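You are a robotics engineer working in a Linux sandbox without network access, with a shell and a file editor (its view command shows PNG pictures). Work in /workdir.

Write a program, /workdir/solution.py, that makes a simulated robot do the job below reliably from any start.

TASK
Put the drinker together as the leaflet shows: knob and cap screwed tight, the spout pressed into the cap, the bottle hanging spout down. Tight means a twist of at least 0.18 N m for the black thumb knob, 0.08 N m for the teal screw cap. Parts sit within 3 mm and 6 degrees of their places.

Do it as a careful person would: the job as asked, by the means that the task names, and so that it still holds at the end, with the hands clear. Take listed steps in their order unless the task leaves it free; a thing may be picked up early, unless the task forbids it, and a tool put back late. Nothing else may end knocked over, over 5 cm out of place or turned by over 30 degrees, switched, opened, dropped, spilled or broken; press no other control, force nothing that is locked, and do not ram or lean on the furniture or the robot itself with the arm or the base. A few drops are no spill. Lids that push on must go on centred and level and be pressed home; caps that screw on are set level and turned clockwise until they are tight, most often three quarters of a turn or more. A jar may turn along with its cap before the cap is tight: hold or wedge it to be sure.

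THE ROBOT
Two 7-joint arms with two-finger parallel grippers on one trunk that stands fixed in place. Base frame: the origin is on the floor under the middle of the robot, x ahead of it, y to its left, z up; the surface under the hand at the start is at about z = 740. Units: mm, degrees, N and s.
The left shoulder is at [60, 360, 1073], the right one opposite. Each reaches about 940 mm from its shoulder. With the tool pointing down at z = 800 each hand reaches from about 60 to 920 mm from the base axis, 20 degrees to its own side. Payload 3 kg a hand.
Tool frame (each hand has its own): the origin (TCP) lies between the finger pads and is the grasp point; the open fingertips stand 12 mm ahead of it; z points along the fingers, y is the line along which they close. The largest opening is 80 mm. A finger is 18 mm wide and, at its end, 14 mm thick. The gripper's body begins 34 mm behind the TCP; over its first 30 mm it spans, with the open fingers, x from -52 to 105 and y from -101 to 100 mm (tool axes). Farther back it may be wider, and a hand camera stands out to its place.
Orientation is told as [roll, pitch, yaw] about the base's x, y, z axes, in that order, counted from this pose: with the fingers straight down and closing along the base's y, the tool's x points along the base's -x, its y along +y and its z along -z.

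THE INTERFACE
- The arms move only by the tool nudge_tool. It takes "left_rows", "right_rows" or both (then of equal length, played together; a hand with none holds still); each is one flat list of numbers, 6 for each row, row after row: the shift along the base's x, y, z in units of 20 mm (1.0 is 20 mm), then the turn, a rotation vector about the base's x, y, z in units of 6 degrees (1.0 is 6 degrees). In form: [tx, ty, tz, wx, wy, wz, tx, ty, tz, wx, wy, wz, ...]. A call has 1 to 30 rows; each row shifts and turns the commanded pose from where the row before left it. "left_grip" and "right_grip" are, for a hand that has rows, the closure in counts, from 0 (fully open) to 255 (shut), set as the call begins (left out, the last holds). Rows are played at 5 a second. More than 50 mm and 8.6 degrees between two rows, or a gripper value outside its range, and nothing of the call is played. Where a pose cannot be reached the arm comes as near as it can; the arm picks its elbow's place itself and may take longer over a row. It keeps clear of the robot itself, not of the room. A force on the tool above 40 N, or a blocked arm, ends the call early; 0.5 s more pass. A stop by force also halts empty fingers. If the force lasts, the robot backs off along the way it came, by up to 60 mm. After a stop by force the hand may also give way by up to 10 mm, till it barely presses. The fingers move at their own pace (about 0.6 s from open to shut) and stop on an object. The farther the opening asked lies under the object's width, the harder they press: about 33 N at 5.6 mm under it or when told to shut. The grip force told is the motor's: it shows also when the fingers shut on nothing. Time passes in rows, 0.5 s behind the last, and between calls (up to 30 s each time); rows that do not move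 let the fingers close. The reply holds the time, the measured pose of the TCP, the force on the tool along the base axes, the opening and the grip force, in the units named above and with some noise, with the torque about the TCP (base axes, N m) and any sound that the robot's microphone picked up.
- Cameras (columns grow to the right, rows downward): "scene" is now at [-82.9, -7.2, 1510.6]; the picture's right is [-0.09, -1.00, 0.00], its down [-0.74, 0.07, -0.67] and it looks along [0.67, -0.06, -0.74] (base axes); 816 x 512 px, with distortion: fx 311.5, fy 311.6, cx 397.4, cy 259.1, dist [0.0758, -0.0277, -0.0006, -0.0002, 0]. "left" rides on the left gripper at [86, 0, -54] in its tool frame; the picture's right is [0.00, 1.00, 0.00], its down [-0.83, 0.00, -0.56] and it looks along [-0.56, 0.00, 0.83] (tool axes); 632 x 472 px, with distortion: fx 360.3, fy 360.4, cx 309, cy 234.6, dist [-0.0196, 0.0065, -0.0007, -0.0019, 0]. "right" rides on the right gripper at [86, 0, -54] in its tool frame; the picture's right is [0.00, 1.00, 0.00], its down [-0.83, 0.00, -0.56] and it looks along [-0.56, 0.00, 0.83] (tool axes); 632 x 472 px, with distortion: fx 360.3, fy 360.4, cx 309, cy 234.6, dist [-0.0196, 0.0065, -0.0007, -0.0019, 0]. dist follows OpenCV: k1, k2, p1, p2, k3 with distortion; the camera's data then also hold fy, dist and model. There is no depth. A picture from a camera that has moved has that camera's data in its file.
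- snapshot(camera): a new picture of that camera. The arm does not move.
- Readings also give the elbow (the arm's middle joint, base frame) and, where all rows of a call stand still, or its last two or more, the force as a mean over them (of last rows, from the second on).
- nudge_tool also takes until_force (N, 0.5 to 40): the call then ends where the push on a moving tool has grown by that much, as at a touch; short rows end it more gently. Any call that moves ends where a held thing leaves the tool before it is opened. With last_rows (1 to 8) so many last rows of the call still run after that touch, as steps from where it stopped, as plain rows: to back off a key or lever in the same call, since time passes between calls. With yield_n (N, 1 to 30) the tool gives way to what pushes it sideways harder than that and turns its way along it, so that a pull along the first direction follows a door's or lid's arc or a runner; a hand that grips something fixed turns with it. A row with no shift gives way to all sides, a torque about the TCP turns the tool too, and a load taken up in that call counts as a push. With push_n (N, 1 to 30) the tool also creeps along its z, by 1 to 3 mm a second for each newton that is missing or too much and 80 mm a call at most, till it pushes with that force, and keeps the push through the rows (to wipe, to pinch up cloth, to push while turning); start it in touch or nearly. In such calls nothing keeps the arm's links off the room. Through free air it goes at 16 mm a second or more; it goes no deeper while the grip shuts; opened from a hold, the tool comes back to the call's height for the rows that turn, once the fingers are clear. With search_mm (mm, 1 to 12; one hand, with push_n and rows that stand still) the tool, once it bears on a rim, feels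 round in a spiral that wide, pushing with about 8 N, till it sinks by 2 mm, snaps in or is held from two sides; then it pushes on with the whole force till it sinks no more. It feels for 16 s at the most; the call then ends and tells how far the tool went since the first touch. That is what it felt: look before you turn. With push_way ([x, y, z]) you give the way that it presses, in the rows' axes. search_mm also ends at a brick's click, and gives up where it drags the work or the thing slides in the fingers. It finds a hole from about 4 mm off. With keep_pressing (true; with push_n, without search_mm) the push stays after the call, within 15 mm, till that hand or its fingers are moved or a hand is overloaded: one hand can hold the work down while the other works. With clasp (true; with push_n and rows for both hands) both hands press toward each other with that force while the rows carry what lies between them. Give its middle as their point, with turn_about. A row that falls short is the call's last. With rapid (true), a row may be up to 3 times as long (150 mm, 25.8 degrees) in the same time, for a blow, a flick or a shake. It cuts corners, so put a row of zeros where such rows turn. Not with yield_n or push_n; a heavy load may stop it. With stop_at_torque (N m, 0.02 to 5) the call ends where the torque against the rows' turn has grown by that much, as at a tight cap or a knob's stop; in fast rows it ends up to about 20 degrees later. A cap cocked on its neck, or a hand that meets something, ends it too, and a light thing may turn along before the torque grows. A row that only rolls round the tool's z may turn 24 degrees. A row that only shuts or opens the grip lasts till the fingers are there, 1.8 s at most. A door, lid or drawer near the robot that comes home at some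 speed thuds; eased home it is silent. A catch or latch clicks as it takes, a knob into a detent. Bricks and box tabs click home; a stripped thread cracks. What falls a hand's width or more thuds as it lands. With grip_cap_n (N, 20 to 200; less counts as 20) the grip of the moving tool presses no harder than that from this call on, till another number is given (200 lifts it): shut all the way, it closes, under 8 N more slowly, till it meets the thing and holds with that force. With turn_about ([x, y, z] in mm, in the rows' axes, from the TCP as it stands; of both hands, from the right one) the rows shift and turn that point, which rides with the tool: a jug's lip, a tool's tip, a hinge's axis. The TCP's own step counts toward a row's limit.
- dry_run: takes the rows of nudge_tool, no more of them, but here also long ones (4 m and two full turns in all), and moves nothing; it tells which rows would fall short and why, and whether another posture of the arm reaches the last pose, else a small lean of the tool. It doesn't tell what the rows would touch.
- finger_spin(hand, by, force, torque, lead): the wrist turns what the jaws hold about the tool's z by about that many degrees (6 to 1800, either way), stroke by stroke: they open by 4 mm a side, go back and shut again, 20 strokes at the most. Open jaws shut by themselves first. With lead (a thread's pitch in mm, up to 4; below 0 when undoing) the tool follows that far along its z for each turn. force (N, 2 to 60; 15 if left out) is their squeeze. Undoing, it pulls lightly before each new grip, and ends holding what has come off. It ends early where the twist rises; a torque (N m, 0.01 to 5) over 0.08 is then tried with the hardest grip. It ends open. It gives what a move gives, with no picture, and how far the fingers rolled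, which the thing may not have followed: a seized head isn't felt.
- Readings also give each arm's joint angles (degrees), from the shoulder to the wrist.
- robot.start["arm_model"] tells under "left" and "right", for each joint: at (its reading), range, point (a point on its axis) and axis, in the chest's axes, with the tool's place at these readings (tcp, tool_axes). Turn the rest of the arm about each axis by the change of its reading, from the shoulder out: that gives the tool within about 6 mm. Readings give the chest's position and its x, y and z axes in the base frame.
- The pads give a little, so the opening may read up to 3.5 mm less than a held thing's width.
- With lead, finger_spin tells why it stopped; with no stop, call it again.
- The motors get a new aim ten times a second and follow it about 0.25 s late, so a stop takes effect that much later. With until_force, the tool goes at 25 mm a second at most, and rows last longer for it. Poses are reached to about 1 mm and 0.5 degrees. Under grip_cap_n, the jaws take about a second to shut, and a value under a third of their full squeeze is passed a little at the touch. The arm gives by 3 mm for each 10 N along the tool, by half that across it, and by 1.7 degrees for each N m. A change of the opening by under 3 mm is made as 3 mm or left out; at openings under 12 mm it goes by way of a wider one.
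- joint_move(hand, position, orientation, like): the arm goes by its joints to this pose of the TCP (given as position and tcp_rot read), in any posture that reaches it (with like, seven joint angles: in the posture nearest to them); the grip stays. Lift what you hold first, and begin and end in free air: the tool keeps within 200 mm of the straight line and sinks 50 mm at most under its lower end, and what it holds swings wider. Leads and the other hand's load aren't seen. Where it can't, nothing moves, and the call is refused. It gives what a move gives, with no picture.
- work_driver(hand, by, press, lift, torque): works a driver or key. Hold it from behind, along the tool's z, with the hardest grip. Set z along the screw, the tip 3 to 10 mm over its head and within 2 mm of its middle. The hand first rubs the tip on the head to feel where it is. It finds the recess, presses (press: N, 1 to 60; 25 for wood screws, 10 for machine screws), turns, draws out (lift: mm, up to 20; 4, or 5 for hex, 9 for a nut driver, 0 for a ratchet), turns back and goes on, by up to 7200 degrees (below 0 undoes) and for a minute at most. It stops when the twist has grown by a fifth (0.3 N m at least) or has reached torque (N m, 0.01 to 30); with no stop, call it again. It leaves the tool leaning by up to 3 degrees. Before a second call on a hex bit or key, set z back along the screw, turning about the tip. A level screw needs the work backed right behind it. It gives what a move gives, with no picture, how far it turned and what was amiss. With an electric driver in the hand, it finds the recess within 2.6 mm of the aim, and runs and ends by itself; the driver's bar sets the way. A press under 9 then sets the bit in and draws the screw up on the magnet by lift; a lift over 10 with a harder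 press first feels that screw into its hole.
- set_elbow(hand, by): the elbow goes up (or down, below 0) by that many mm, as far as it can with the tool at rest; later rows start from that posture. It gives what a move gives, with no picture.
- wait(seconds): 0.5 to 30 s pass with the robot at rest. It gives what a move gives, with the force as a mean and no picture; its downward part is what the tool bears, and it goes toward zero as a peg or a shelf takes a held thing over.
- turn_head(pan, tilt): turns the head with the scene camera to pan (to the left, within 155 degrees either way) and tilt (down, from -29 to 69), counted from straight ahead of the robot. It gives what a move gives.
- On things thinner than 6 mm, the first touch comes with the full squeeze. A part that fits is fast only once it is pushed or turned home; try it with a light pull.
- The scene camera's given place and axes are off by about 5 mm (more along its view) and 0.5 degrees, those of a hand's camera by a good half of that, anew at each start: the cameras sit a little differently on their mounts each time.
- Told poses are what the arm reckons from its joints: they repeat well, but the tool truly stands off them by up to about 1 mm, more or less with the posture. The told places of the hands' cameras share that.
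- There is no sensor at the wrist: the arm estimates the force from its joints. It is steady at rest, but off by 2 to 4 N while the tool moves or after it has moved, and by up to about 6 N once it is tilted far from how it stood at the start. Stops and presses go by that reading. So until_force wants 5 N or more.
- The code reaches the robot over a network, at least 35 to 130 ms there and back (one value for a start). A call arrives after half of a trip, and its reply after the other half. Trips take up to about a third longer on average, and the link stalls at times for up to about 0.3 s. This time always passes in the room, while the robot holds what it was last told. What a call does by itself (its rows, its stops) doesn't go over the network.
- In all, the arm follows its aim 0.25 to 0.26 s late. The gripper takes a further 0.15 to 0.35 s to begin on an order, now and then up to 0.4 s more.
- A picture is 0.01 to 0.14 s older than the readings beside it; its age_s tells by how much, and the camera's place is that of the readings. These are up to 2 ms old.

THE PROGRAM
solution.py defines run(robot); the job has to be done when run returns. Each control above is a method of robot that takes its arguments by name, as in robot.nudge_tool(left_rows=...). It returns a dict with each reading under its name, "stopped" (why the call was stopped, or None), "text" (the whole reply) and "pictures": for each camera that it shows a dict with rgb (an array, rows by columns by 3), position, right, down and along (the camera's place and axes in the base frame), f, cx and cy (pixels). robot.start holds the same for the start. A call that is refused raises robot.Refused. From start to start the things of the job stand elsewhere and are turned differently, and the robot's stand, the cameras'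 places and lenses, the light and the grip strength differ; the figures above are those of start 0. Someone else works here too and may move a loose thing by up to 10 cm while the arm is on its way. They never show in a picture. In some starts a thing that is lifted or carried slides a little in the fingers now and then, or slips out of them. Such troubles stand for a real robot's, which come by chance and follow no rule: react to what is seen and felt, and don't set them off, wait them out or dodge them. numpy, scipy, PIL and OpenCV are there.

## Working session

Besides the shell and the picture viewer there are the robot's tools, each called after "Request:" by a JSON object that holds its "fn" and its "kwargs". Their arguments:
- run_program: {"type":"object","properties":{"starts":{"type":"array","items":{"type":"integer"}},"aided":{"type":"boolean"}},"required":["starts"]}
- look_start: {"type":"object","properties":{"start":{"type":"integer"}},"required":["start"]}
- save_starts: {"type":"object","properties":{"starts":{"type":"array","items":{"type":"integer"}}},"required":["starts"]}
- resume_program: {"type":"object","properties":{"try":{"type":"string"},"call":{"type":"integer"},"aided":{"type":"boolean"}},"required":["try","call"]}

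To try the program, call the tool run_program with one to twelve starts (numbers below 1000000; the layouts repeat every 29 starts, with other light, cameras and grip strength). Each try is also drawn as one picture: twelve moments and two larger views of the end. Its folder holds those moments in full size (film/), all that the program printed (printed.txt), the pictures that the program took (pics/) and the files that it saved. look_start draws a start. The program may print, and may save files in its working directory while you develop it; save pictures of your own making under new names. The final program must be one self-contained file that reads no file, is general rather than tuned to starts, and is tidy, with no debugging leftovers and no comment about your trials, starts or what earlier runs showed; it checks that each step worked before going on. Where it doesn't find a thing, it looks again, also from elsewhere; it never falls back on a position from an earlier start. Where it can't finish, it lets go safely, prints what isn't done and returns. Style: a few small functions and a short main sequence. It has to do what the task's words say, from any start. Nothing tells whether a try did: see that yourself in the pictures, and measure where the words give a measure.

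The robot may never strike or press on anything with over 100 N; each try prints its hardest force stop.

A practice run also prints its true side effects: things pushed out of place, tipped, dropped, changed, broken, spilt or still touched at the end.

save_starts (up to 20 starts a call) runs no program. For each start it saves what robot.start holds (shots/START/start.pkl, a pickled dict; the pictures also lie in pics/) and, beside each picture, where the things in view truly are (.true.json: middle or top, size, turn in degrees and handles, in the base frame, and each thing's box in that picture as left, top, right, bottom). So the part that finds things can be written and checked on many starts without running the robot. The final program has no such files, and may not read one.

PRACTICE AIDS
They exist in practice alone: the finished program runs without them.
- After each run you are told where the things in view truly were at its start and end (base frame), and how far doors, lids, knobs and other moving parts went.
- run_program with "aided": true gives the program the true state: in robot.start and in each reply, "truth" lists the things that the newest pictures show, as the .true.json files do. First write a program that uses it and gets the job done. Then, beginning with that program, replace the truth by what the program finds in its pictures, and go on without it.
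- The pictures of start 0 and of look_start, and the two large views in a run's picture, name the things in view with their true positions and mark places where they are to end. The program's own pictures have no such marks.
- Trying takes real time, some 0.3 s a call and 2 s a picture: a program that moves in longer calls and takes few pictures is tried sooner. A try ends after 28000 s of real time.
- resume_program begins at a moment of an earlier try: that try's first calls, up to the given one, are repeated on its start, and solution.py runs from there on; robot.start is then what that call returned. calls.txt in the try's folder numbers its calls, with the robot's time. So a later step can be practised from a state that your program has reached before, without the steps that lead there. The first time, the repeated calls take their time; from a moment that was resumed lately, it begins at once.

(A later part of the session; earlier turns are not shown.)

```bash
cd /workdir && ls && wc -l p/*.py && cat p/1_geo.py p/2_kit.py
```

```text
__pycache__
b.sh
base.py
data.py
dev.py
devlib.py
devtail.py
exp_common.py
exp_run.py
label.py
lib.py
lst.py
mont.py
p
pics
r26.sh
replay.py
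runs
shots
show.py
shw.py
solution.py
src
start0
t1.py
t10.py
t11.py
t12.py
t13.py
t14.py
t15.py
t16.py
t17.py
t18.py
t19.py
t2.py
t20.py
t21.py
t22.py
t23.py
t24.py
t25.py
t26.py
t3.py
t4.py
t5.py
t6.py
t7.py
t8.py
t9.py
v
  190 p/1_geo.py
   98 p/2_kit.py
   44 p/3_chain.py
  366 p/4_see.py
  305 p/5_robot.py
  224 p/6_job.py
 1227 total
"""Puts the drinker together: dish, sleeve, bracket, knob, cap, spout, and the bottle hung spout down.

The parts are found by their colours and measured by fitting their edges in the hand cameras' pictures.
Grasps are chosen against a model of everything on the table. Units: mm, degrees, N and N m.
"""
from collections import namedtuple
from functools import cached_property, lru_cache, partial

import cv2
import numpy as np
from scipy.spatial.transform import Rotation


class Trouble(Exception):
    """A step did not work as planned."""


# ---------------------------------------------------------------- poses (4 x 4)

def shift(x=0.0, y=0.0, z=0.0):
    pose = np.eye(4)
    pose[:3, 3] = x, y, z
    return pose


def turn(x=0.0, y=0.0, z=0.0):
    """A turn by the rotation vector (x, y, z)."""
    pose = np.eye(4)
    pose[:3, :3] = cv2.Rodrigues(np.radians([x, y, z], dtype=float))[0]
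    return pose


def twists(sixes):
    """Poses from rows of a shift and a rotation vector."""
    poses = np.tile(SAME, (len(sixes), 1, 1))
    poses[:, :3, :3], poses[:, :3, 3] = Rotation.from_rotvec(sixes[:, 3:], degrees=True).as_matrix(), sixes[:, :3]
    return poses


def frame(origin, axes):
    pose = shift(*origin)
    pose[:3, :3] = Rotation.from_matrix(np.transpose(axes)).as_matrix()
    return pose


def carry(pose, points):
    return points @ pose[..., :3, :3].swapaxes(-1, -2) + pose[..., None, :3, 3]


def rotvec(pose):
    return Rotation.from_matrix(pose[..., :3, :3]).as_rotvec(degrees=True)


def angle(a, b):
    return np.degrees(np.arccos(np.clip(np.sum(a * b, -1), -1, 1)))


def norm(v):
    return np.sqrt(np.einsum("...i,...i", v, v))


def yaws(step):
    return np.array([turn(z=yaw) for yaw in range(0, 360, step)])


inv = np.linalg.inv
UP = np.array([0.0, 0.0, 1.0])
SAME, DOWN = np.eye(4), turn(y=180)


# ---------------------------------------------------------------- shapes

class Box:
    def __init__(self, z0, z1, hx, hy, x=0.0, y=0.0):
        self.mid, self.half = np.array([x, y, (z0 + z1) / 2]), np.array([hx, hy, (z1 - z0) / 2])
        self.hull = self.mid + self.half * [[x, y, z] for z in (-1, 1) for y in (-1, 1) for x in (-1, 1)]

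    def distance(self, p):
        q = np.abs(p - self.mid) - self.half
        return norm(np.maximum(q, 0)) + np.minimum(np.maximum(np.maximum(q[..., 0], q[..., 1]), q[..., 2]), 0)

    def edges(self, step):
        """Yields the points and the tangents of each edge."""
        for k, tangent in enumerate(np.eye(3)):
            n = max(2, int(2 * self.half[k] / step))
            for corner in self.hull[self.hull[:, k] < self.mid[k]]:
                along = 2 * self.half[k] * (np.arange(n) + 0.5) / n
                yield corner + along[:, None] * tangent, np.tile(tangent, (n, 1))

    def outline(self, step, eye):
        return []


class Round:
    """A cylinder along z."""

    def __init__(self, z0, z1, radius, x=0.0, y=0.0):
        self.z0, self.z1, self.radius, self.foot = z0, z1, radius, np.array([x, y, 0.0])
        self.hull = np.vstack([self.at(z, np.arange(16) * np.pi / 8) for z in (z0, z1)])

    def at(self, z, a):
        return self.foot + np.stack(np.broadcast_arrays(self.radius * np.cos(a), self.radius * np.sin(a), z), -1)

    def distance(self, p):
        side = norm(p[..., :2] - self.foot[:2]) - self.radius
        end = np.maximum(self.z0 - p[..., 2], p[..., 2] - self.z1)
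        return np.sqrt(np.maximum(side, 0) ** 2 + np.maximum(end, 0) ** 2) + np.minimum(np.maximum(side, end), 0)

    def edges(self, step):
        a = np.linspace(0, 2 * np.pi, max(8, int(2 * np.pi * self.radius / step)), endpoint=False)
        for z in (self.z0, self.z1):
            yield self.at(z, a), np.stack([-np.sin(a), np.cos(a), 0 * a], -1)

    def outline(self, step, eye):
        """Yields the two lines along which an eye sees the mantle end."""
        n = max(2, int((self.z1 - self.z0) / step))
        z = self.z0 + (self.z1 - self.z0) * (np.arange(n) + 0.5) / n
        x, y, _ = eye - self.foot
        for side in (-1, 1) if np.hypot(x, y) > self.radius else ():
            yield self.at(z, np.arctan2(y, x) + side * np.arccos(self.radius / np.hypot(x, y))), np.tile(UP, (n, 1))


class Shape:
    """Solids, given by their paint, less holes. Edges are sampled `step` mm apart."""

    def __init__(self, step, holes=(), **paints):
        self.step, self.holes, self.paints = step, list(holes), paints
        self.solids = sum(paints.values(), [])
        self.hull = np.vstack([solid.hull for solid in self.solids])
        self.mid = (self.hull.min(0) + self.hull.max(0)) / 2
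        self.size = norm(self.hull - self.mid).max()
        self.probes = np.vstack([self.hull] + [points for solid in self.solids
                                               for points, _ in solid.edges(3 * step + 2)])

    def distance(self, p, solids=None):
        d = np.min([solid.distance(p) for solid in solids or self.solids], 0)
        return np.max([d] + [-hole.distance(p) for hole in self.holes], 0)

    def middle(self, pose):
        return carry(pose, self.mid[None])[..., 0, :]

    @cached_property
    def creases(self):
        edges = [edge for piece in self.solids + self.holes for edge in piece.edges(self.step)]
        points, tangents = (np.vstack(column) for column in zip(*edges))
        u = np.where(np.abs(tangents[:, 2:]) > 0.5, [1.0, 0, 0], UP)
        a = (np.arange(16)[:, None, None] + 0.5) * np.pi / 8
        solid = (self.distance(points + 0.3 * (np.cos(a) * u + np.sin(a) * np.cross(tangents, u))) < 0).sum(0)
        return points[solid % 8 != 0], tangents[solid % 8 != 0]

    @cached_property
    def skin(self):
        """Points all over the surface, and the number of each one's paint."""
        step = 0.7 * self.step
        ranges = [np.arange(low + step / 2, high, step) for low, high in zip(self.hull.min(0), self.hull.max(0))]
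        grid = np.stack(np.meshgrid(*ranges), -1).reshape(-1, 3)
        points = grid[np.abs(self.distance(grid) + 0.4 * step) < 0.6 * step]
        return points, np.argmin([self.distance(points, solids) for solids in self.paints.values()], 0)

    def hides(self, points, eye):
        """Which points lie behind the shape, as seen from the eye."""
        way = norm(eye - points)
        ray = (eye - points) / way[:, None]
        middle = np.sum((self.mid - points) * ray, 1)
        t, end = np.maximum(middle - self.size, 0.4), np.minimum(middle + self.size, way - 35)
        hit = np.zeros(len(points), bool)
        todo = np.flatnonzero(norm(points + middle[:, None] * ray - self.mid) < self.size)
        for n in range(40):
            todo = todo[~hit[todo] & (t[todo] < end[todo])]
            if not len(todo):
                break
            d = self.distance(points[todo] + t[todo, None] * ray[todo])
            hit[todo] = d < -0.08
            t[todo] += np.maximum(d, 0.4 + 0.1 * n)
        return hit

    def seen_edges(self, eye):
        lines = [line for solid in self.solids for line in solid.outline(self.step, eye)]
        points, tangents = (np.vstack(column) for column in zip(self.creases, *lines))
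        seen = ~self.hides(points, eye)
        return points[seen], tangents[seen]

    def gap(self, poses, other, place, far=30.0):
        """The distance, up to `far`, from this shape at each of its poses to another shape."""
        local, gap = inv(place) @ poses, np.full(len(poses), far)
        near = self.distance(other.middle(inv(local))) < other.size + far
        if near.any():
            gap[near] = np.minimum(other.distance(carry(local[near], self.probes)).min(1),
                                   self.distance(carry(inv(local[near]), other.probes)).min(1))
        return np.minimum(gap, far)


# ---------------------------------------------------------------- the kit (a part's origin is the middle of its foot)

TABLE_HEIGHT, BOARD_THICKNESS, BOARD_SIZE = 740, 17, np.array([300, 780])
POST_X, RING_X, POST_TOP, STUD_TOP = 38, -16, 100, 114
CAP_ON_NECK, CAP_SCREWED, SPOUT_PRESSED, SHOULDER = 93, 89, 105.5, 78

FLOOR = Shape(100, green=[Box(-BOARD_THICKNESS, 0, *BOARD_SIZE / 2)], pine=[Box(-200, -BOARD_THICKNESS, 900, 900)])
FIXTURES = Shape(2, pine=[Box(0, 10, 6, 24, x=68.3), Box(0, 10, 6, 24, x=-68.3), Box(0, 10, 24, 6, y=58.3),
                          Box(0, 10, 24, 6, y=-58.3), Round(0, 15, 6, 49.5, 150), Round(0, 20, 6, 37, 260),
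                          Box(0, 22, 4, 22, -37.5, 260), Round(0, 8, 12, 0, -245)])
LEAFLET = Shape(5, white=[Box(0, 300, 40, 220, x=40)])
LEAFLET_LEAN = 27
STAND = Shape(2.5, [Round(13.2, 15.8, 20.6, RING_X)],
              steel=[Box(0.9, 12.5, 61.3, 51.3), Round(12.5, 15.8, 23.5, RING_X), Box(12.5, 97.9, 7, 7, POST_X),
                     Round(97.9, 112.8, 3, POST_X)])
BOARD = Shape(6, green=[Box(-BOARD_THICKNESS, -0.8, *BOARD_SIZE / 2 - 0.3)])
BOTTLE = [Round(0.5, SHOULDER, 20.8), Round(SHOULDER, 85.3, 15.2), Round(85.3, 99.7, 11)]


def cap(z):
    return [Round(z, z + 14.9, 15), Round(z + 14.9, z + 23.7, 9.9)]


def spout(z):
    return dict(red=[Round(z, z + 7.8, 5.6), Round(z + 7.8, z + 17.8, 8.35)], steel=[Round(z + 17.8, z + 41.2, 2.9)])


Grasp = namedtuple("Grasp", "pose width cost")
Part = namedtuple("Part", "shape twins rests grasps")


def grasps(width, spots, cost=0, best=0, ways=(SAME,)):
    """Pinches at the spots (x, z), from every side round the closing axis; `best` degrees from above is best."""
    return [Grasp(shift(x, 0, z) @ way @ turn(y=tilt) @ DOWN @ shift(z=-3), width,
                  cost + 2 * n + 0.1 * abs(abs(tilt) - best))
            for n, (x, z) in enumerate(spots) for way in ways for tilt in range(-165, 181, 15)]


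def rests(*tilts):
    """Ways to lie, the usual one first: turned about y by each tilt, and in every direction unless upright."""
    return [yaw @ turn(y=tilt) for tilt in tilts for yaw in (yaws(15) if tilt % 180 else [SAME])]


ROUND, SQUARE = yaws(15), yaws(90)
PARTS = {
    "bracket": Part(Shape(2, [Box(0, 32, 7.4, 7.4), Round(22, 32, 16.4, -54)],
                          wood=[Box(0, 22, 12, 12), Box(22, 32, 24, 13, -10), Round(22, 32, 25.9, -54)]),
                    np.array([SAME]),
                    [yaw @ lie for yaw in yaws(15) for lie in (
                        turn(y=-18), SAME, turn(y=-30), turn(y=-15) @ turn(x=20), turn(y=-15) @ turn(x=-20), DOWN,
                        turn(y=12) @ turn(x=90), turn(y=12) @ turn(x=-90))],
                    grasps(26, [(-17, 28), (-8, 28), (2, 28)], ways=yaws(180))
                    + grasps(24, [(0, 9)], 8, ways=yaws(180))
                    + grasps(52, [(-54, 28)], 8, ways=[turn(z=yaw) for yaw in (0, 30, 150, 180, 210, 330)])
                    + grasps(10, [(-54, 27)], 15, ways=[turn(z=yaw) @ shift(y=20) @ turn(x=-90) @ flip
                                                        for yaw in (0, 45, 90, 135, 180) for flip in yaws(180)])),
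    "sleeve": Part(Shape(1.5, [Box(0, 56, 7.4, 7.4)], wood=[Box(0, 56, 12, 12)]),
                   np.vstack([SQUARE, shift(z=56) @ DOWN @ SQUARE]),
                   [turn(z=yaw) for yaw in range(0, 90, 10)] + rests(90)[:12],
                   grasps(24, [(0, 47), (0, 52)])),
    "bottle": Part(Shape(2, [Round(85, 100, 9.4)], blue=BOTTLE), ROUND, rests(0, 90),
                   grasps(42, [(0, 68), (0, 50)], 3) + grasps(22, [(0, 94)])),
    "dish": Part(Shape(1.5, [Round(1.5, 14, 18.1)], steel=[Round(0.5, 13.7, 19.5)]), ROUND, rests(0, 180),
                 grasps(39, [(0, 14), (0, 16)]) + grasps(39, [(0, 2), (0, -1)], 3, best=180)),
    "knob": Part(Shape(1, [Round(0, 17, 3.5)], black=[Round(0, 4, 10), Round(4, 16.8, 13.1)]), ROUND, rests(0, 90, 180),
                 grasps(26, [(0, 12), (0, 15)]) + grasps(26, [(0, 5)], 3, best=180)),
    "cap": Part(Shape(1, [Round(0, 13, 11.5), Round(14, 24, 6.6)], teal=cap(0)), ROUND, rests(0, 90, 180),
                grasps(30, [(0, 12), (0, 15)]) + grasps(30, [(0, 4)], 3, best=180)),
    "spout": Part(Shape(0.8, **spout(0)), ROUND, rests(90, 0), grasps(17, [(0, 17)], best=90)),
    "capped bottle": Part(Shape(1.5, [Round(103, 113, 6.6)], blue=BOTTLE, teal=cap(CAP_SCREWED)), ROUND, rests(0, 90),
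                          grasps(30, [(0, 100)]) + grasps(42, [(0, 30), (0, 60)], 3, best=180)),
    "filled bottle": Part(Shape(1.5, blue=BOTTLE, teal=cap(CAP_SCREWED), **spout(SPOUT_PRESSED)), ROUND, rests(90, 0),
                          grasps(42, [(0, 30), (0, 15), (0, 60)], best=180)),
}
SHAPES = dict(floor=FLOOR, fixtures=FIXTURES, stand=STAND, leaflet=LEAFLET,
              **{name: part.shape for name, part in PARTS.items()})


# ---------------------------------------------------------------- the hands (tool frame)

CAMERA = frame([86, 0, -54], [[0, 1, 0], [-0.8268, 0, -0.5625], [-0.5625, 0, 0.8268]])
PAD_EDGES = np.array([[[-8.5, 1.5, -5.4], [-8.6, 7.0, -5.5]], [[8.55, 9.4, -3.8], [8.4, 9.4, 9.2]],
                      [[7.5, 2.0, 10.7], [7.5, 8.5, 10.85]], [[-7.3, 8.0, -5.55], [6.2, 8.0, -5.55]]])
PAD_MIDDLE = np.array([1.0, 4.5, 0.0])


@lru_cache(maxsize=None)
def fingers(opening):
    return Shape(1.5, white=[Box(z0, z1, hx, (y1 - y0) / 2, y=side * (opening + y0 + y1) / 2) for side in (1, -1)
                             for z0, z1, hx, y0, y1 in ((-6, 11.5, 9, 0, 14.5), (-20, -6, 10, 8, 22),
                                                        (-34, -20, 11, 12, 27))])


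HAND = Shape(3, white=[Box(-60, -34, 22, 102), Box(-110, -60, 31, 102), Box(-82, -46, 14, 16, -40),
                       Box(-88, -47, 20, 16, 92), Box(-102, -68, 30, 14, 55), Round(-160, -110, 80),
                       Round(-250, -160, 55)])
```

```bash
cd /workdir && cat p/3_chain.py p/4_see.py
```

```text
# ---------------------------------------------------------------- the arms' kinematics

EASY_POSTURE = np.array([10.0, 0, 0, 120, 0, 60, -45])


class Chain:
    """Forward and inverse kinematics of one arm, for many poses at once."""

    def __init__(self, model, chest):
        self.zero, self.range = np.array(model["at"]), np.array(model["range"])
        self.points = carry(chest, np.array(model["point"]))
        self.axes = np.array(model["axis"]) @ chest[:3, :3].T
        self.axes /= norm(self.axes)[:, None]
        self.tool = chest @ frame(model["tcp"], model["tool_axes"])

    def forward(self, joints):
        """The tool's poses, and a point and the direction of each joint's axis."""
        pose, points, axes = np.tile(SAME, (len(joints), 1, 1)), [], []
        for point, axis, by in zip(self.points, self.axes, (joints - self.zero).T):
            points.append(carry(pose, point[None])[:, 0])
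            axes.append(pose[:, :3, :3] @ axis)
            step = np.tile(SAME, (len(joints), 1, 1))
            step[:, :3, :3] = Rotation.from_rotvec(by[:, None] * axis, degrees=True).as_matrix()
            step[:, :3, 3] = point - step[:, :3, :3] @ point
            pose = pose @ step
        return pose @ self.tool, np.stack(points, 1), np.stack(axes, 1)

    def solve(self, poses, rounds=50):
        """Joint angles, and how many degrees they keep from their limits (-1: out of reach)."""
        joints, (low, high) = np.tile(EASY_POSTURE, (len(poses), 1)), self.range.T
        for n in range(rounds):
            now, points, axes = self.forward(joints)
            swing = rotvec(poses[:, :3, :3] @ now[:, :3, :3].swapaxes(1, 2))
            miss = np.hstack([(poses - now)[:, :3, 3] / 300, np.radians(swing)])
            jac = np.concatenate([np.cross(axes, now[:, None, :3, 3] - points) / 300, axes], 2)
            wish = np.maximum(low + 30 - joints, 0) - np.maximum(joints - high + 30, 0)
            wish[:, 2] -= 0.3 * joints[:, 2]
            wish *= 0.5 * (n < rounds - 12)
            rest = np.degrees(miss) - np.einsum("nji,nj->ni", jac, wish)
            step = wish + np.einsum("nij,nj->ni", jac @ inv(jac.swapaxes(1, 2) @ jac + 2e-3 * np.eye(6)), rest)
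            joints = np.clip(joints + step / np.maximum(1, np.abs(step).max(1) / 20)[:, None], low, high)
        return joints, np.where(norm(miss) < 0.003, np.minimum(joints - low, high - joints).min(1), -1)


# ---------------------------------------------------------------- pictures

# log(red / green) and log(blue / green), counted from the board's: mean, change with brightness, spread.
MATERIALS = {
    "green": ((-0.01, 0.00), (0.07, 0.09), (0.03, 0.03)),
    "pine": ((0.44, -0.27), (-0.09, 0.17), (0.04, 0.04)),
    "wood": ((0.59, -0.53), (-0.11, 0.25), (0.06, 0.10)),
    "grey": ((0.27, 0.07), (-0.01, 0.00), (0.05, 0.06)),
    "blue": ((0.07, 0.20), (0.08, 0.06), (0.05, 0.04)),
    "teal": ((-0.90, 0.08), (0.10, 0.07), (0.28, 0.06)),
    "red": ((0.95, -0.19), (-0.20, 0.02), (0.16, 0.08)),
}


def sample(image, pixels):
    return cv2.remap(image, pixels.astype(np.float32), None, cv2.INTER_LINEAR, borderMode=cv2.BORDER_REPLICATE)


class View:
    """A picture with the pose of its camera, that camera's colour of the board, and what stands in the way."""

    def __init__(self, picture, pose, green=None, screens=()):
        self.pose, self.green, self.screens = pose, green, list(screens)
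        self.focal = np.array([picture["f"], picture.get("fy", picture["f"])])
        self.centre = np.array([picture["cx"], picture["cy"]])
        self.dist = np.array(picture.get("dist", np.zeros(5)), float)
        self.rgb = np.asarray(picture["rgb"], np.float32)
        self.light = cv2.GaussianBlur(((self.rgb + 8) / 100) ** 2, (0, 0), 0.7)
        self.log = np.log(cv2.GaussianBlur(self.rgb, (0, 0), 1.0) + 6)
        self.limit = np.array(self.rgb.shape[1::-1]) - 1

    @property
    def eye(self):
        return self.pose[:3, 3]

    def project(self, pose, points):
        """Pixels of the points of a thing, given its pose in the camera's frame."""
        p = carry(pose, points)
        x, y = np.moveaxis(np.clip(p[..., :2] / np.maximum(p[..., 2:], 1), -1.6, 1.6), -1, 0)
        k1, k2, p1, p2, k3 = self.dist
        r = x * x + y * y
        gain = 1 + np.minimum(r, 2.5) * (k1 + np.minimum(r, 2.5) * (k2 + r * k3))
        bent = [x * gain + 2 * p1 * x * y + p2 * (r + 2 * x * x), y * gain + p1 * (r + 2 * y * y) + 2 * p2 * x * y]
        return np.stack(bent, -1) * self.focal + self.centre

    def pixels(self, points, pose=SAME):
        return self.project(inv(self.pose) @ pose, points)

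    def points(self, pixels, height):
        """Where the pixels' rays meet a level plane."""
        flat = ((np.asarray(pixels, float) - self.centre) / self.focal).reshape(-1, 1, 2)
        flat = cv2.undistortPoints(flat, np.eye(3), self.dist)[:, 0]
        rays = np.c_[flat, np.ones(len(flat))] @ self.pose[:3, :3].T
        return self.eye + rays * (height - self.eye[2]) / np.minimum(rays[:, 2:], -0.05)

    def inside(self, pixels):
        return ((pixels > 3) & (pixels < self.limit - 3)).all(-1)

    @cached_property
    def paints(self):
        """For each paint, how likely each pixel shows it."""
        log = self.log - np.float32(self.green)
        bright = log[..., 1]
        tint, noise = log[..., ::2] - bright[..., None], 1.2 * np.exp(-self.log[..., ::2])
        odds = {}
        for name, (mean, slope, spread) in MATERIALS.items():
            spread = np.hypot(np.float32(spread), noise)
            miss = norm((tint - np.float32(mean) - np.float32(slope) * np.maximum(bright, -1.4)[..., None]) / spread)
            odds[name] = (1 + miss ** 2 / 6) ** -4 / (spread[..., 0] * spread[..., 1])
        total = sum(odds.values()) + 0.02
        paints = {name: share / total for name, share in odds.items()}
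        return dict(paints, black=paints["grey"] * np.clip(-0.2 - 2 * bright, 0, 1),
                    steel=paints["grey"] * np.clip(3.4 + 2 * bright, 0, 1))

    def covered(self):
        """A mask of the pixels that show the screens."""
        mask = np.zeros(self.rgb.shape[:2], np.uint8)
        for shape, pose in self.screens:
            for solid in shape.solids:
                if carry(inv(self.pose) @ pose, solid.hull)[:, 2].min() > 15:
                    cv2.fillConvexPoly(mask, cv2.convexHull(np.int32(self.pixels(solid.hull, pose).round())), 1)
        return cv2.dilate(mask, np.ones((5, 5))) > 0

    def evidence(self, shape):
        """One layer for each paint of the shape: 1 where a pixel has it, -1 where not, 0 behind the screens."""
        return np.dstack([2 * self.paints[name] - 1 for name in shape.paints]) * ~self.covered()[..., None]

    def stamp(self, shape, pose, scale):
        """The shape's paints as layers of a small picture, and the place of its corner."""
        points, paint = shape.skin
        order = np.argsort(-carry(inv(self.pose) @ pose, points)[:, 2])
        pixels = np.int32((self.pixels(points[order], pose) + 0.5) * scale + 1000) - 1000
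        corner = pixels.min(0)
        labels = np.full((pixels.max(0) - corner + 1)[::-1], -1)
        labels[pixels[:, 1] - corner[1], pixels[:, 0] - corner[0]] = paint[order]
        return np.float32(labels[..., None] == np.arange(len(shape.paints))), corner

    def edges(self, shape, pose):
        """The edge points of a shape that this camera can see, with their tangents."""
        points, tangents = shape.seen_edges(carry(inv(pose), self.eye[None])[0])
        seen = self.inside(self.pixels(points, pose))
        for screen, place in self.screens:
            seen &= ~screen.hides(carry(inv(place) @ pose, points), carry(inv(place), self.eye[None])[0])
        return points[seen], tangents[seen]

    def match(self, pose, points, tangents, reach):
        """For each edge point: its normal in the picture, the way along it to the best step, and how clear that is."""
        at = self.project(pose, points)
        along = self.project(pose, points + 0.2 * tangents) - at
        along /= norm(along)[:, None] + 1e-9
        normal = along[:, ::-1] * [1, -1]
        offsets = np.arange(-reach - 1, reach + 1.1, 0.5)
        line = at[:, None] + offsets[:, None] * normal[:, None]
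        profile = sum(sample(self.light, line + k * along[:, None]) for k in (-1.5, 0, 1.5)) / 3
        slope = norm(profile[:, 2:] - profile[:, :-2])
        before, here, after = slope[:, :-2], slope[:, 1:-1], slope[:, 2:]
        where = offsets[2:-2] + 0.25 * (before - after) / np.minimum(before - 2 * here + after, -1e-6)
        step = 10 * norm(profile[:, 3:-1] ** 0.25 - profile[:, 1:-3] ** 0.25)
        clear = step ** 2 / (step ** 2 + 0.35 ** 2) * ((here >= before) & (here > after))
        best = np.arange(len(at)), np.argmax(clear * step ** 0.3 * np.exp(-(where / reach) ** 2), 1)
        return normal, np.clip(where[best], -reach, reach), clear[best]


# ---------------------------------------------------------------- fitting shapes to pictures

Fit = namedtuple("Fit", "score pose")
SURE_POINTS = 60
AT_REST, UPRIGHT = [3, 3, 0.7, 3, 3, 10], [3, 3, 0.4, 0.1, 0.1, 10]


def adjust(sights, spread, reaches):
    """Fits numbers, of the given spread about zero, so that edges fall on steps in the pictures.

    A sight is a view, edge points with their tangents, and a function that gives for rows of the numbers the poses
    of the points in the camera's frame. Returns the numbers and how well each point found its step.
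    """
    spread = np.asarray(spread, float)
    x = np.zeros(len(spread))
    for reach in reaches:
        matrix, vector, hits = np.diag(spread ** -2), -x / spread ** 2, [np.zeros(1)]
        for view, (points, tangents), posed in sights:
            if len(points) > 2:
                poses = posed(x + 0.01 * np.eye(len(x) + 1, len(x)))
                normal, off, clear = view.match(poses[-1], points, tangents, reach)
                moved = view.project(poses, points)
                jac = np.sum((moved[:-1] - moved[-1]) * normal, 2) / 0.01
                weight = clear / (1 + (off / (0.35 * reach)) ** 2) * min(1, SURE_POINTS / len(points))
                matrix, vector = matrix + (jac * weight) @ jac.T, vector + (jac * weight) @ off
                hits.append(clear * np.exp(-(off / 1.2) ** 2))
        x = x + np.linalg.solve(matrix, vector)
    return x, np.concatenate(hits)


def refine(shape, pose, views, spread, axes=SAME, reaches=(7, 5, 4, 3, 2, 2)):
    """The pose whose edges fit the views best; spread is its freedom along and about the axes."""
    pivot = frame(shape.middle(pose), axes[:3, :3].T)

    def posed(x, view=None):
        return (inv(view.pose) @ pivot if view else pivot) @ twists(x) @ inv(pivot) @ pose

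    x, hits = adjust([(view, view.edges(shape, pose), partial(posed, view=view)) for view in views], spread, reaches)
    return Fit(hits.mean(), posed(x[None])[0])


class Colours:
    """Compares the colours in a view with a shape's, at a scale that suits the shape near a given point."""

    def __init__(self, view, shape, point):
        self.view, self.shape = view, shape
        self.scale = min(1.0, norm(point - view.eye) / view.focal[0] / (1.1 * shape.step))
        layers = cv2.resize(view.evidence(shape), None, fx=self.scale, fy=self.scale, interpolation=cv2.INTER_AREA)
        self.layers = np.pad(np.atleast_3d(layers), ((1, 1), (1, 1), (0, 0)))

    def cut(self, pose, margin):
        """The shape's stamp, and the evidence under it and a margin round it."""
        stamp, corner = self.view.stamp(self.shape, pose, self.scale)
        rows, columns = (np.clip(np.arange(-margin, size + margin) + first + 1, 0, limit - 1)
                         for size, first, limit in zip(stamp.shape, corner[::-1], self.layers.shape))
        return stamp, self.layers[rows][:, columns]

    def slide(self, pose):
        """The best sum of evidence within the shape's own size, and the way there in pixels."""
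        margin = int(0.8 * self.shape.size / self.shape.step)
        stamp, window = self.cut(pose, margin)
        _, total, _, at = cv2.minMaxLoc(cv2.matchTemplate(np.ascontiguousarray(window), stamp, cv2.TM_CCORR))
        return total, np.subtract(at, margin) / self.scale

    def fill(self, pose):
        """1 if the shape at this pose has its colours all over and none of them around it, 0 if it has them nowhere."""
        stamp, window = self.cut(pose, 4)
        stamp = np.pad(stamp, ((4, 4), (4, 4), (0, 0)))
        inner, outer = (cv2.dilate(stamp.max(2), np.ones((n, n))) for n in (3, 9))
        spill = np.mean(np.maximum(window[outer > inner].max(1), 0))
        return (0.5 + 0.5 * np.sum(window * stamp) / stamp.sum()) * (1 - 0.8 * spill)


def settle(shape, pose, stand):
    """Lets a shape down onto the table, the board or the stand's base."""
    x, y, z = np.abs(carry(inv(stand) @ pose, shape.probes) + [0, 0, 1000]).T
    ground = np.select([(x < 60) & (y < 50), (x < BOARD_SIZE[0] / 2 - 2) & (y < BOARD_SIZE[1] / 2 - 2)],
                       [14, 0], -BOARD_THICKNESS)
    return shift(z=(ground + 1000 - z).max()) @ pose


def patches(view, shape, stand, count):
    """Pixels in the middle of the patches on the table that have the shape's main paint."""
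    width = int(0.8 * shape.size * view.focal[0] / (view.eye[2] - stand[2, 3])) | 1
    paint = np.maximum(view.evidence(shape)[..., 0], 0)
    blobs = cv2.blur(paint, (width, width)) - cv2.blur(paint, (4 * width, 4 * width))
    for _ in range(4 * count):
        _, strength, _, pixel = cv2.minMaxLoc(blobs)
        if strength < 0.06 or not count:
            return
        cv2.circle(blobs, pixel, 2 * width, 0, -1)
        x, y, _ = carry(inv(stand), view.points([pixel], stand[2, 3]))[0]
        if -180 < x < 300 and abs(y) < 480:
            count -= 1
            yield np.array(pixel, float)


def guesses(view, shape, lies, pixel, stand, count):
    """The resting poses near a pixel that agree best with the colours there."""
    point = view.points([pixel], stand[2, 3] + shape.mid[2])[0]
    colours, found = Colours(view, shape, point), []
    for lie in lies:
        pose = settle(shape, shift(*point - shape.middle(lie)) @ lie, stand)
        total, way = colours.slide(pose)
        target = view.pixels(shape.middle(pose)[None]) + way
        for _ in range(2):
            middle = shape.middle(pose)
            pose = settle(shape, shift(*view.points(target, middle[2])[0] - middle) @ pose, stand)
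        found.append(Fit(total, pose))
    ranked = sorted(found, key=lambda fit: -fit.score)
    usual = [fit for fit in ranked[count:] if fit.pose[2, 2] > 0.9 * lies[0][2, 2] > 0.5]
    return [fit.pose for fit in ranked[:count] + usual[:2] if fit.score > 0]


def judge(shape, poses, views, spread, axes=SAME):
    """Refines each pose; returns the one whose edges and colours agree best with the views."""
    best = Fit(0.0, None)
    for pose in poses:
        share, pose = refine(shape, pose, views, spread, axes)
        if share > 0.8 * best.score:
            share, pose = refine(shape, pose, views, spread, axes, (3, 2, 2))
            fills = [Colours(view, shape, shape.middle(pose)).fill(pose) for view in views]
            best = max(best, Fit(share * max(fills), pose), key=lambda fit: fit.score)
    return best


def judge_resting(part, poses, views, stand):
    """The best of the poses of a part that lies on something. A level or usual way to lie counts for more."""
    best = Fit(0.0, None)
    for pose in poses:
        plumb = abs(pose[2, 2]) > 0.999 and len(part.twins) > 1
        score, pose = judge(part.shape, [pose], views, UPRIGHT if plumb else AT_REST)
        if pose is not None:
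            afloat = abs(settle(part.shape, pose, stand)[2, 3] - pose[2, 3])
            usual = (pose @ part.twins)[:, 2, 2] - part.rests[0][2, 2]
            score *= (1 if np.abs(usual).min() < 0.3 else 0.8) * (0.75 + 0.25 * np.exp(-(afloat / 4) ** 2))
            best = max(best, Fit(score, pose), key=lambda fit: fit.score)
    return best


def find(part, views, stand):
    """Searches the views for a part that rests on the table."""
    poses = [pose for view in views for pixel in patches(view, part.shape, stand, 4)
             for pose in guesses(view, part.shape, part.rests, pixel, stand, 4)]
    return judge_resting(part, poses, views, stand)


def pad_edges(opening, grown=0.0):
    """Points and tangents along the edges of the finger pads that a hand's camera sees."""
    mirror = np.array([[[1, 1, 1]], [[1, -1, 1]]])
    points = np.linspace(PAD_EDGES[:, 0], PAD_EDGES[:, 1], 8).reshape(-1, 3)
    tangents = np.tile(PAD_EDGES[:, 1] - PAD_EDGES[:, 0], (8, 1)) / 10
    points = points + grown * (points - PAD_MIDDLE) + [0, opening / 2, 0]
    return np.vstack(points * mirror), np.vstack(tangents * mirror)


def find_pads(sightings):
    """How far a hand's camera sits off its told place, from views of the hand's own pads: (view, tool, opening)."""
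    grid = np.stack(np.meshgrid(*[np.arange(-14, 15) * step for step in (0.7, 0.7, 1.1)]), -1).reshape(-1, 1, 3)
    contrast = 0
    for view, tool, opening in sightings:
        dark, bright = (carry(inv(view.pose) @ tool, pad_edges(opening, grown)[0]) + grid for grown in (-0.1, 0.1))
        dark, bright = (sample(view.log[..., 1], view.project(SAME, points)) for points in (dark, bright))
        contrast += np.tanh(bright - dark).sum(1)
    start = shift(*grid[np.argmax(contrast), 0])
    sights = [(view, pad_edges(opening), lambda x, seen=start @ inv(view.pose) @ tool: twists(x) @ seen)
              for view, tool, opening in sightings]
    x, hits = adjust(sights, [2, 2, 2, 0.1, 0.1, 0.1], (4, 3, 2, 2))
    return Fit(hits.mean(), inv(twists(x[None])[0] @ start))


def calibrate(sightings, views, stand):
    """The remaining error of a camera's mount, and the stand's pose, from views of the pads and of the stand."""
    def on_hand(seen):
        return lambda x: twists(x[:, :6]) @ seen

    def on_table(view):
        return lambda x: twists(x[:, :6]) @ inv(view.pose) @ stand @ twists(x[:, 6:])

    sights = 4 * [(view, pad_edges(opening), on_hand(inv(view.pose) @ tool)) for view, tool, opening in sightings]
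    sights += [(view, view.edges(shape, stand), on_table(view)) for view in views for shape in (STAND, BOARD)]
    x, _ = adjust(sights, [1, 1, 1, 0.2, 0.2, 0.2, 4, 4, 2, 0.01, 0.01, 1], (9, 7, 5, 4, 3, 3, 2, 2))
    mount, move = twists(x.reshape(2, 6))
    return inv(mount), stand @ move


def board_green(view, stand):
    """The board's colour in its better lit parts."""
    pixels = view.pixels(np.stack(np.meshgrid(range(-130, 131, 10), range(-370, 371, 10), 0), -1).reshape(-1, 3), stand)
    colours = sample(view.log, pixels[None])[0][view.inside(pixels)]
    colours = colours[colours[:, 1] > colours[:, 0] + 0.08]
    if len(colours) < 100:
        raise Trouble("the board is not in view")
    return np.median(colours[np.argsort(colours[:, 1])[len(colours) // 2:-len(colours) // 10]], 0)


def main_outline(mask):
    """The pixels round the large patches of a mask, or None."""
    outlines, _ = cv2.findContours(np.uint8(mask), cv2.RETR_EXTERNAL, cv2.CHAIN_APPROX_NONE)
    areas = [cv2.contourArea(outline) for outline in outlines]
    large = [outline[:, 0] for outline, area in zip(outlines, areas) if area > 0.3 * max(areas)]
    return np.vstack(large) if large else None


def find_board(view):
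    """The pose of the board's top, roughly, or None."""
    red, green, blue = np.moveaxis(view.log, -1, 0)
    outline = main_outline((green > red + 0.06) & (green > blue + 0.06))
    if outline is None:
        return None
    height = TABLE_HEIGHT + BOARD_THICKNESS
    middle, size, yaw = cv2.minAreaRect(np.float32(view.points(outline, height)[:, :2]))
    if np.abs(np.sort(size) - BOARD_SIZE).max() > 50:
        return None
    return shift(*middle, height) @ turn(z=(yaw + 90 * (size[0] > size[1]) + 90) % 180 - 90)


def find_stand(views, board):
    """The stand in the board's middle, with its post at either end."""
    poses = [board @ shift(x, y) @ way for x in (-14, 0, 14) for y in (-12, 0, 12) for way in yaws(180)]
    poses = [refine(STAND, pose, views, [9, 9, 1, 0.01, 0.01, 1], reaches=(10, 8, 6, 4, 3)) for pose in poses]
    return judge(STAND, [max(poses, key=lambda fit: fit.score).pose], views, [3, 3, 1, 0.01, 0.01, 0.5])


def find_leaflet(views, stand):
    """The leaflet's face, from the line on which it meets the table behind the board, or None."""
    x, y = np.meshgrid(np.arange(155, 280, 2.0), np.arange(-450, 450, 2.0))
    grid = carry(stand, np.dstack([x, y, 0 * x - BOARD_THICKNESS]))
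    paper = [sample(view.paints["steel"], view.pixels(grid)) * view.inside(view.pixels(grid)) for view in views]
    outline = main_outline(cv2.blur(np.max(paper, 0), (3, 3)) > 0.5)
    if outline is None:
        return None
    corners = cv2.approxPolyDP(cv2.convexHull(outline), 1.5, True)[:, 0]
    corners = grid[corners[:, 1], corners[:, 0]]
    sides = [(a, b) for a, b in zip(corners, np.roll(corners, 1, 0)) if b[1] > a[1] + 60 or a[1] > b[1] + 60]
    back = corners[:, 0].max() - 10
    sides = [sorted(side, key=lambda end: end[1]) for side in sides if max(side[0][0], side[1][0]) < back]
    if not sides:
        return None
    a, b = max(sides, key=lambda side: norm(side[0] - side[1]))
    return shift(*(a + b) / 2) @ turn(z=np.degrees(np.arctan2(a[0] - b[0], b[1] - a[1]))) @ turn(y=LEAFLET_LEAN)
```

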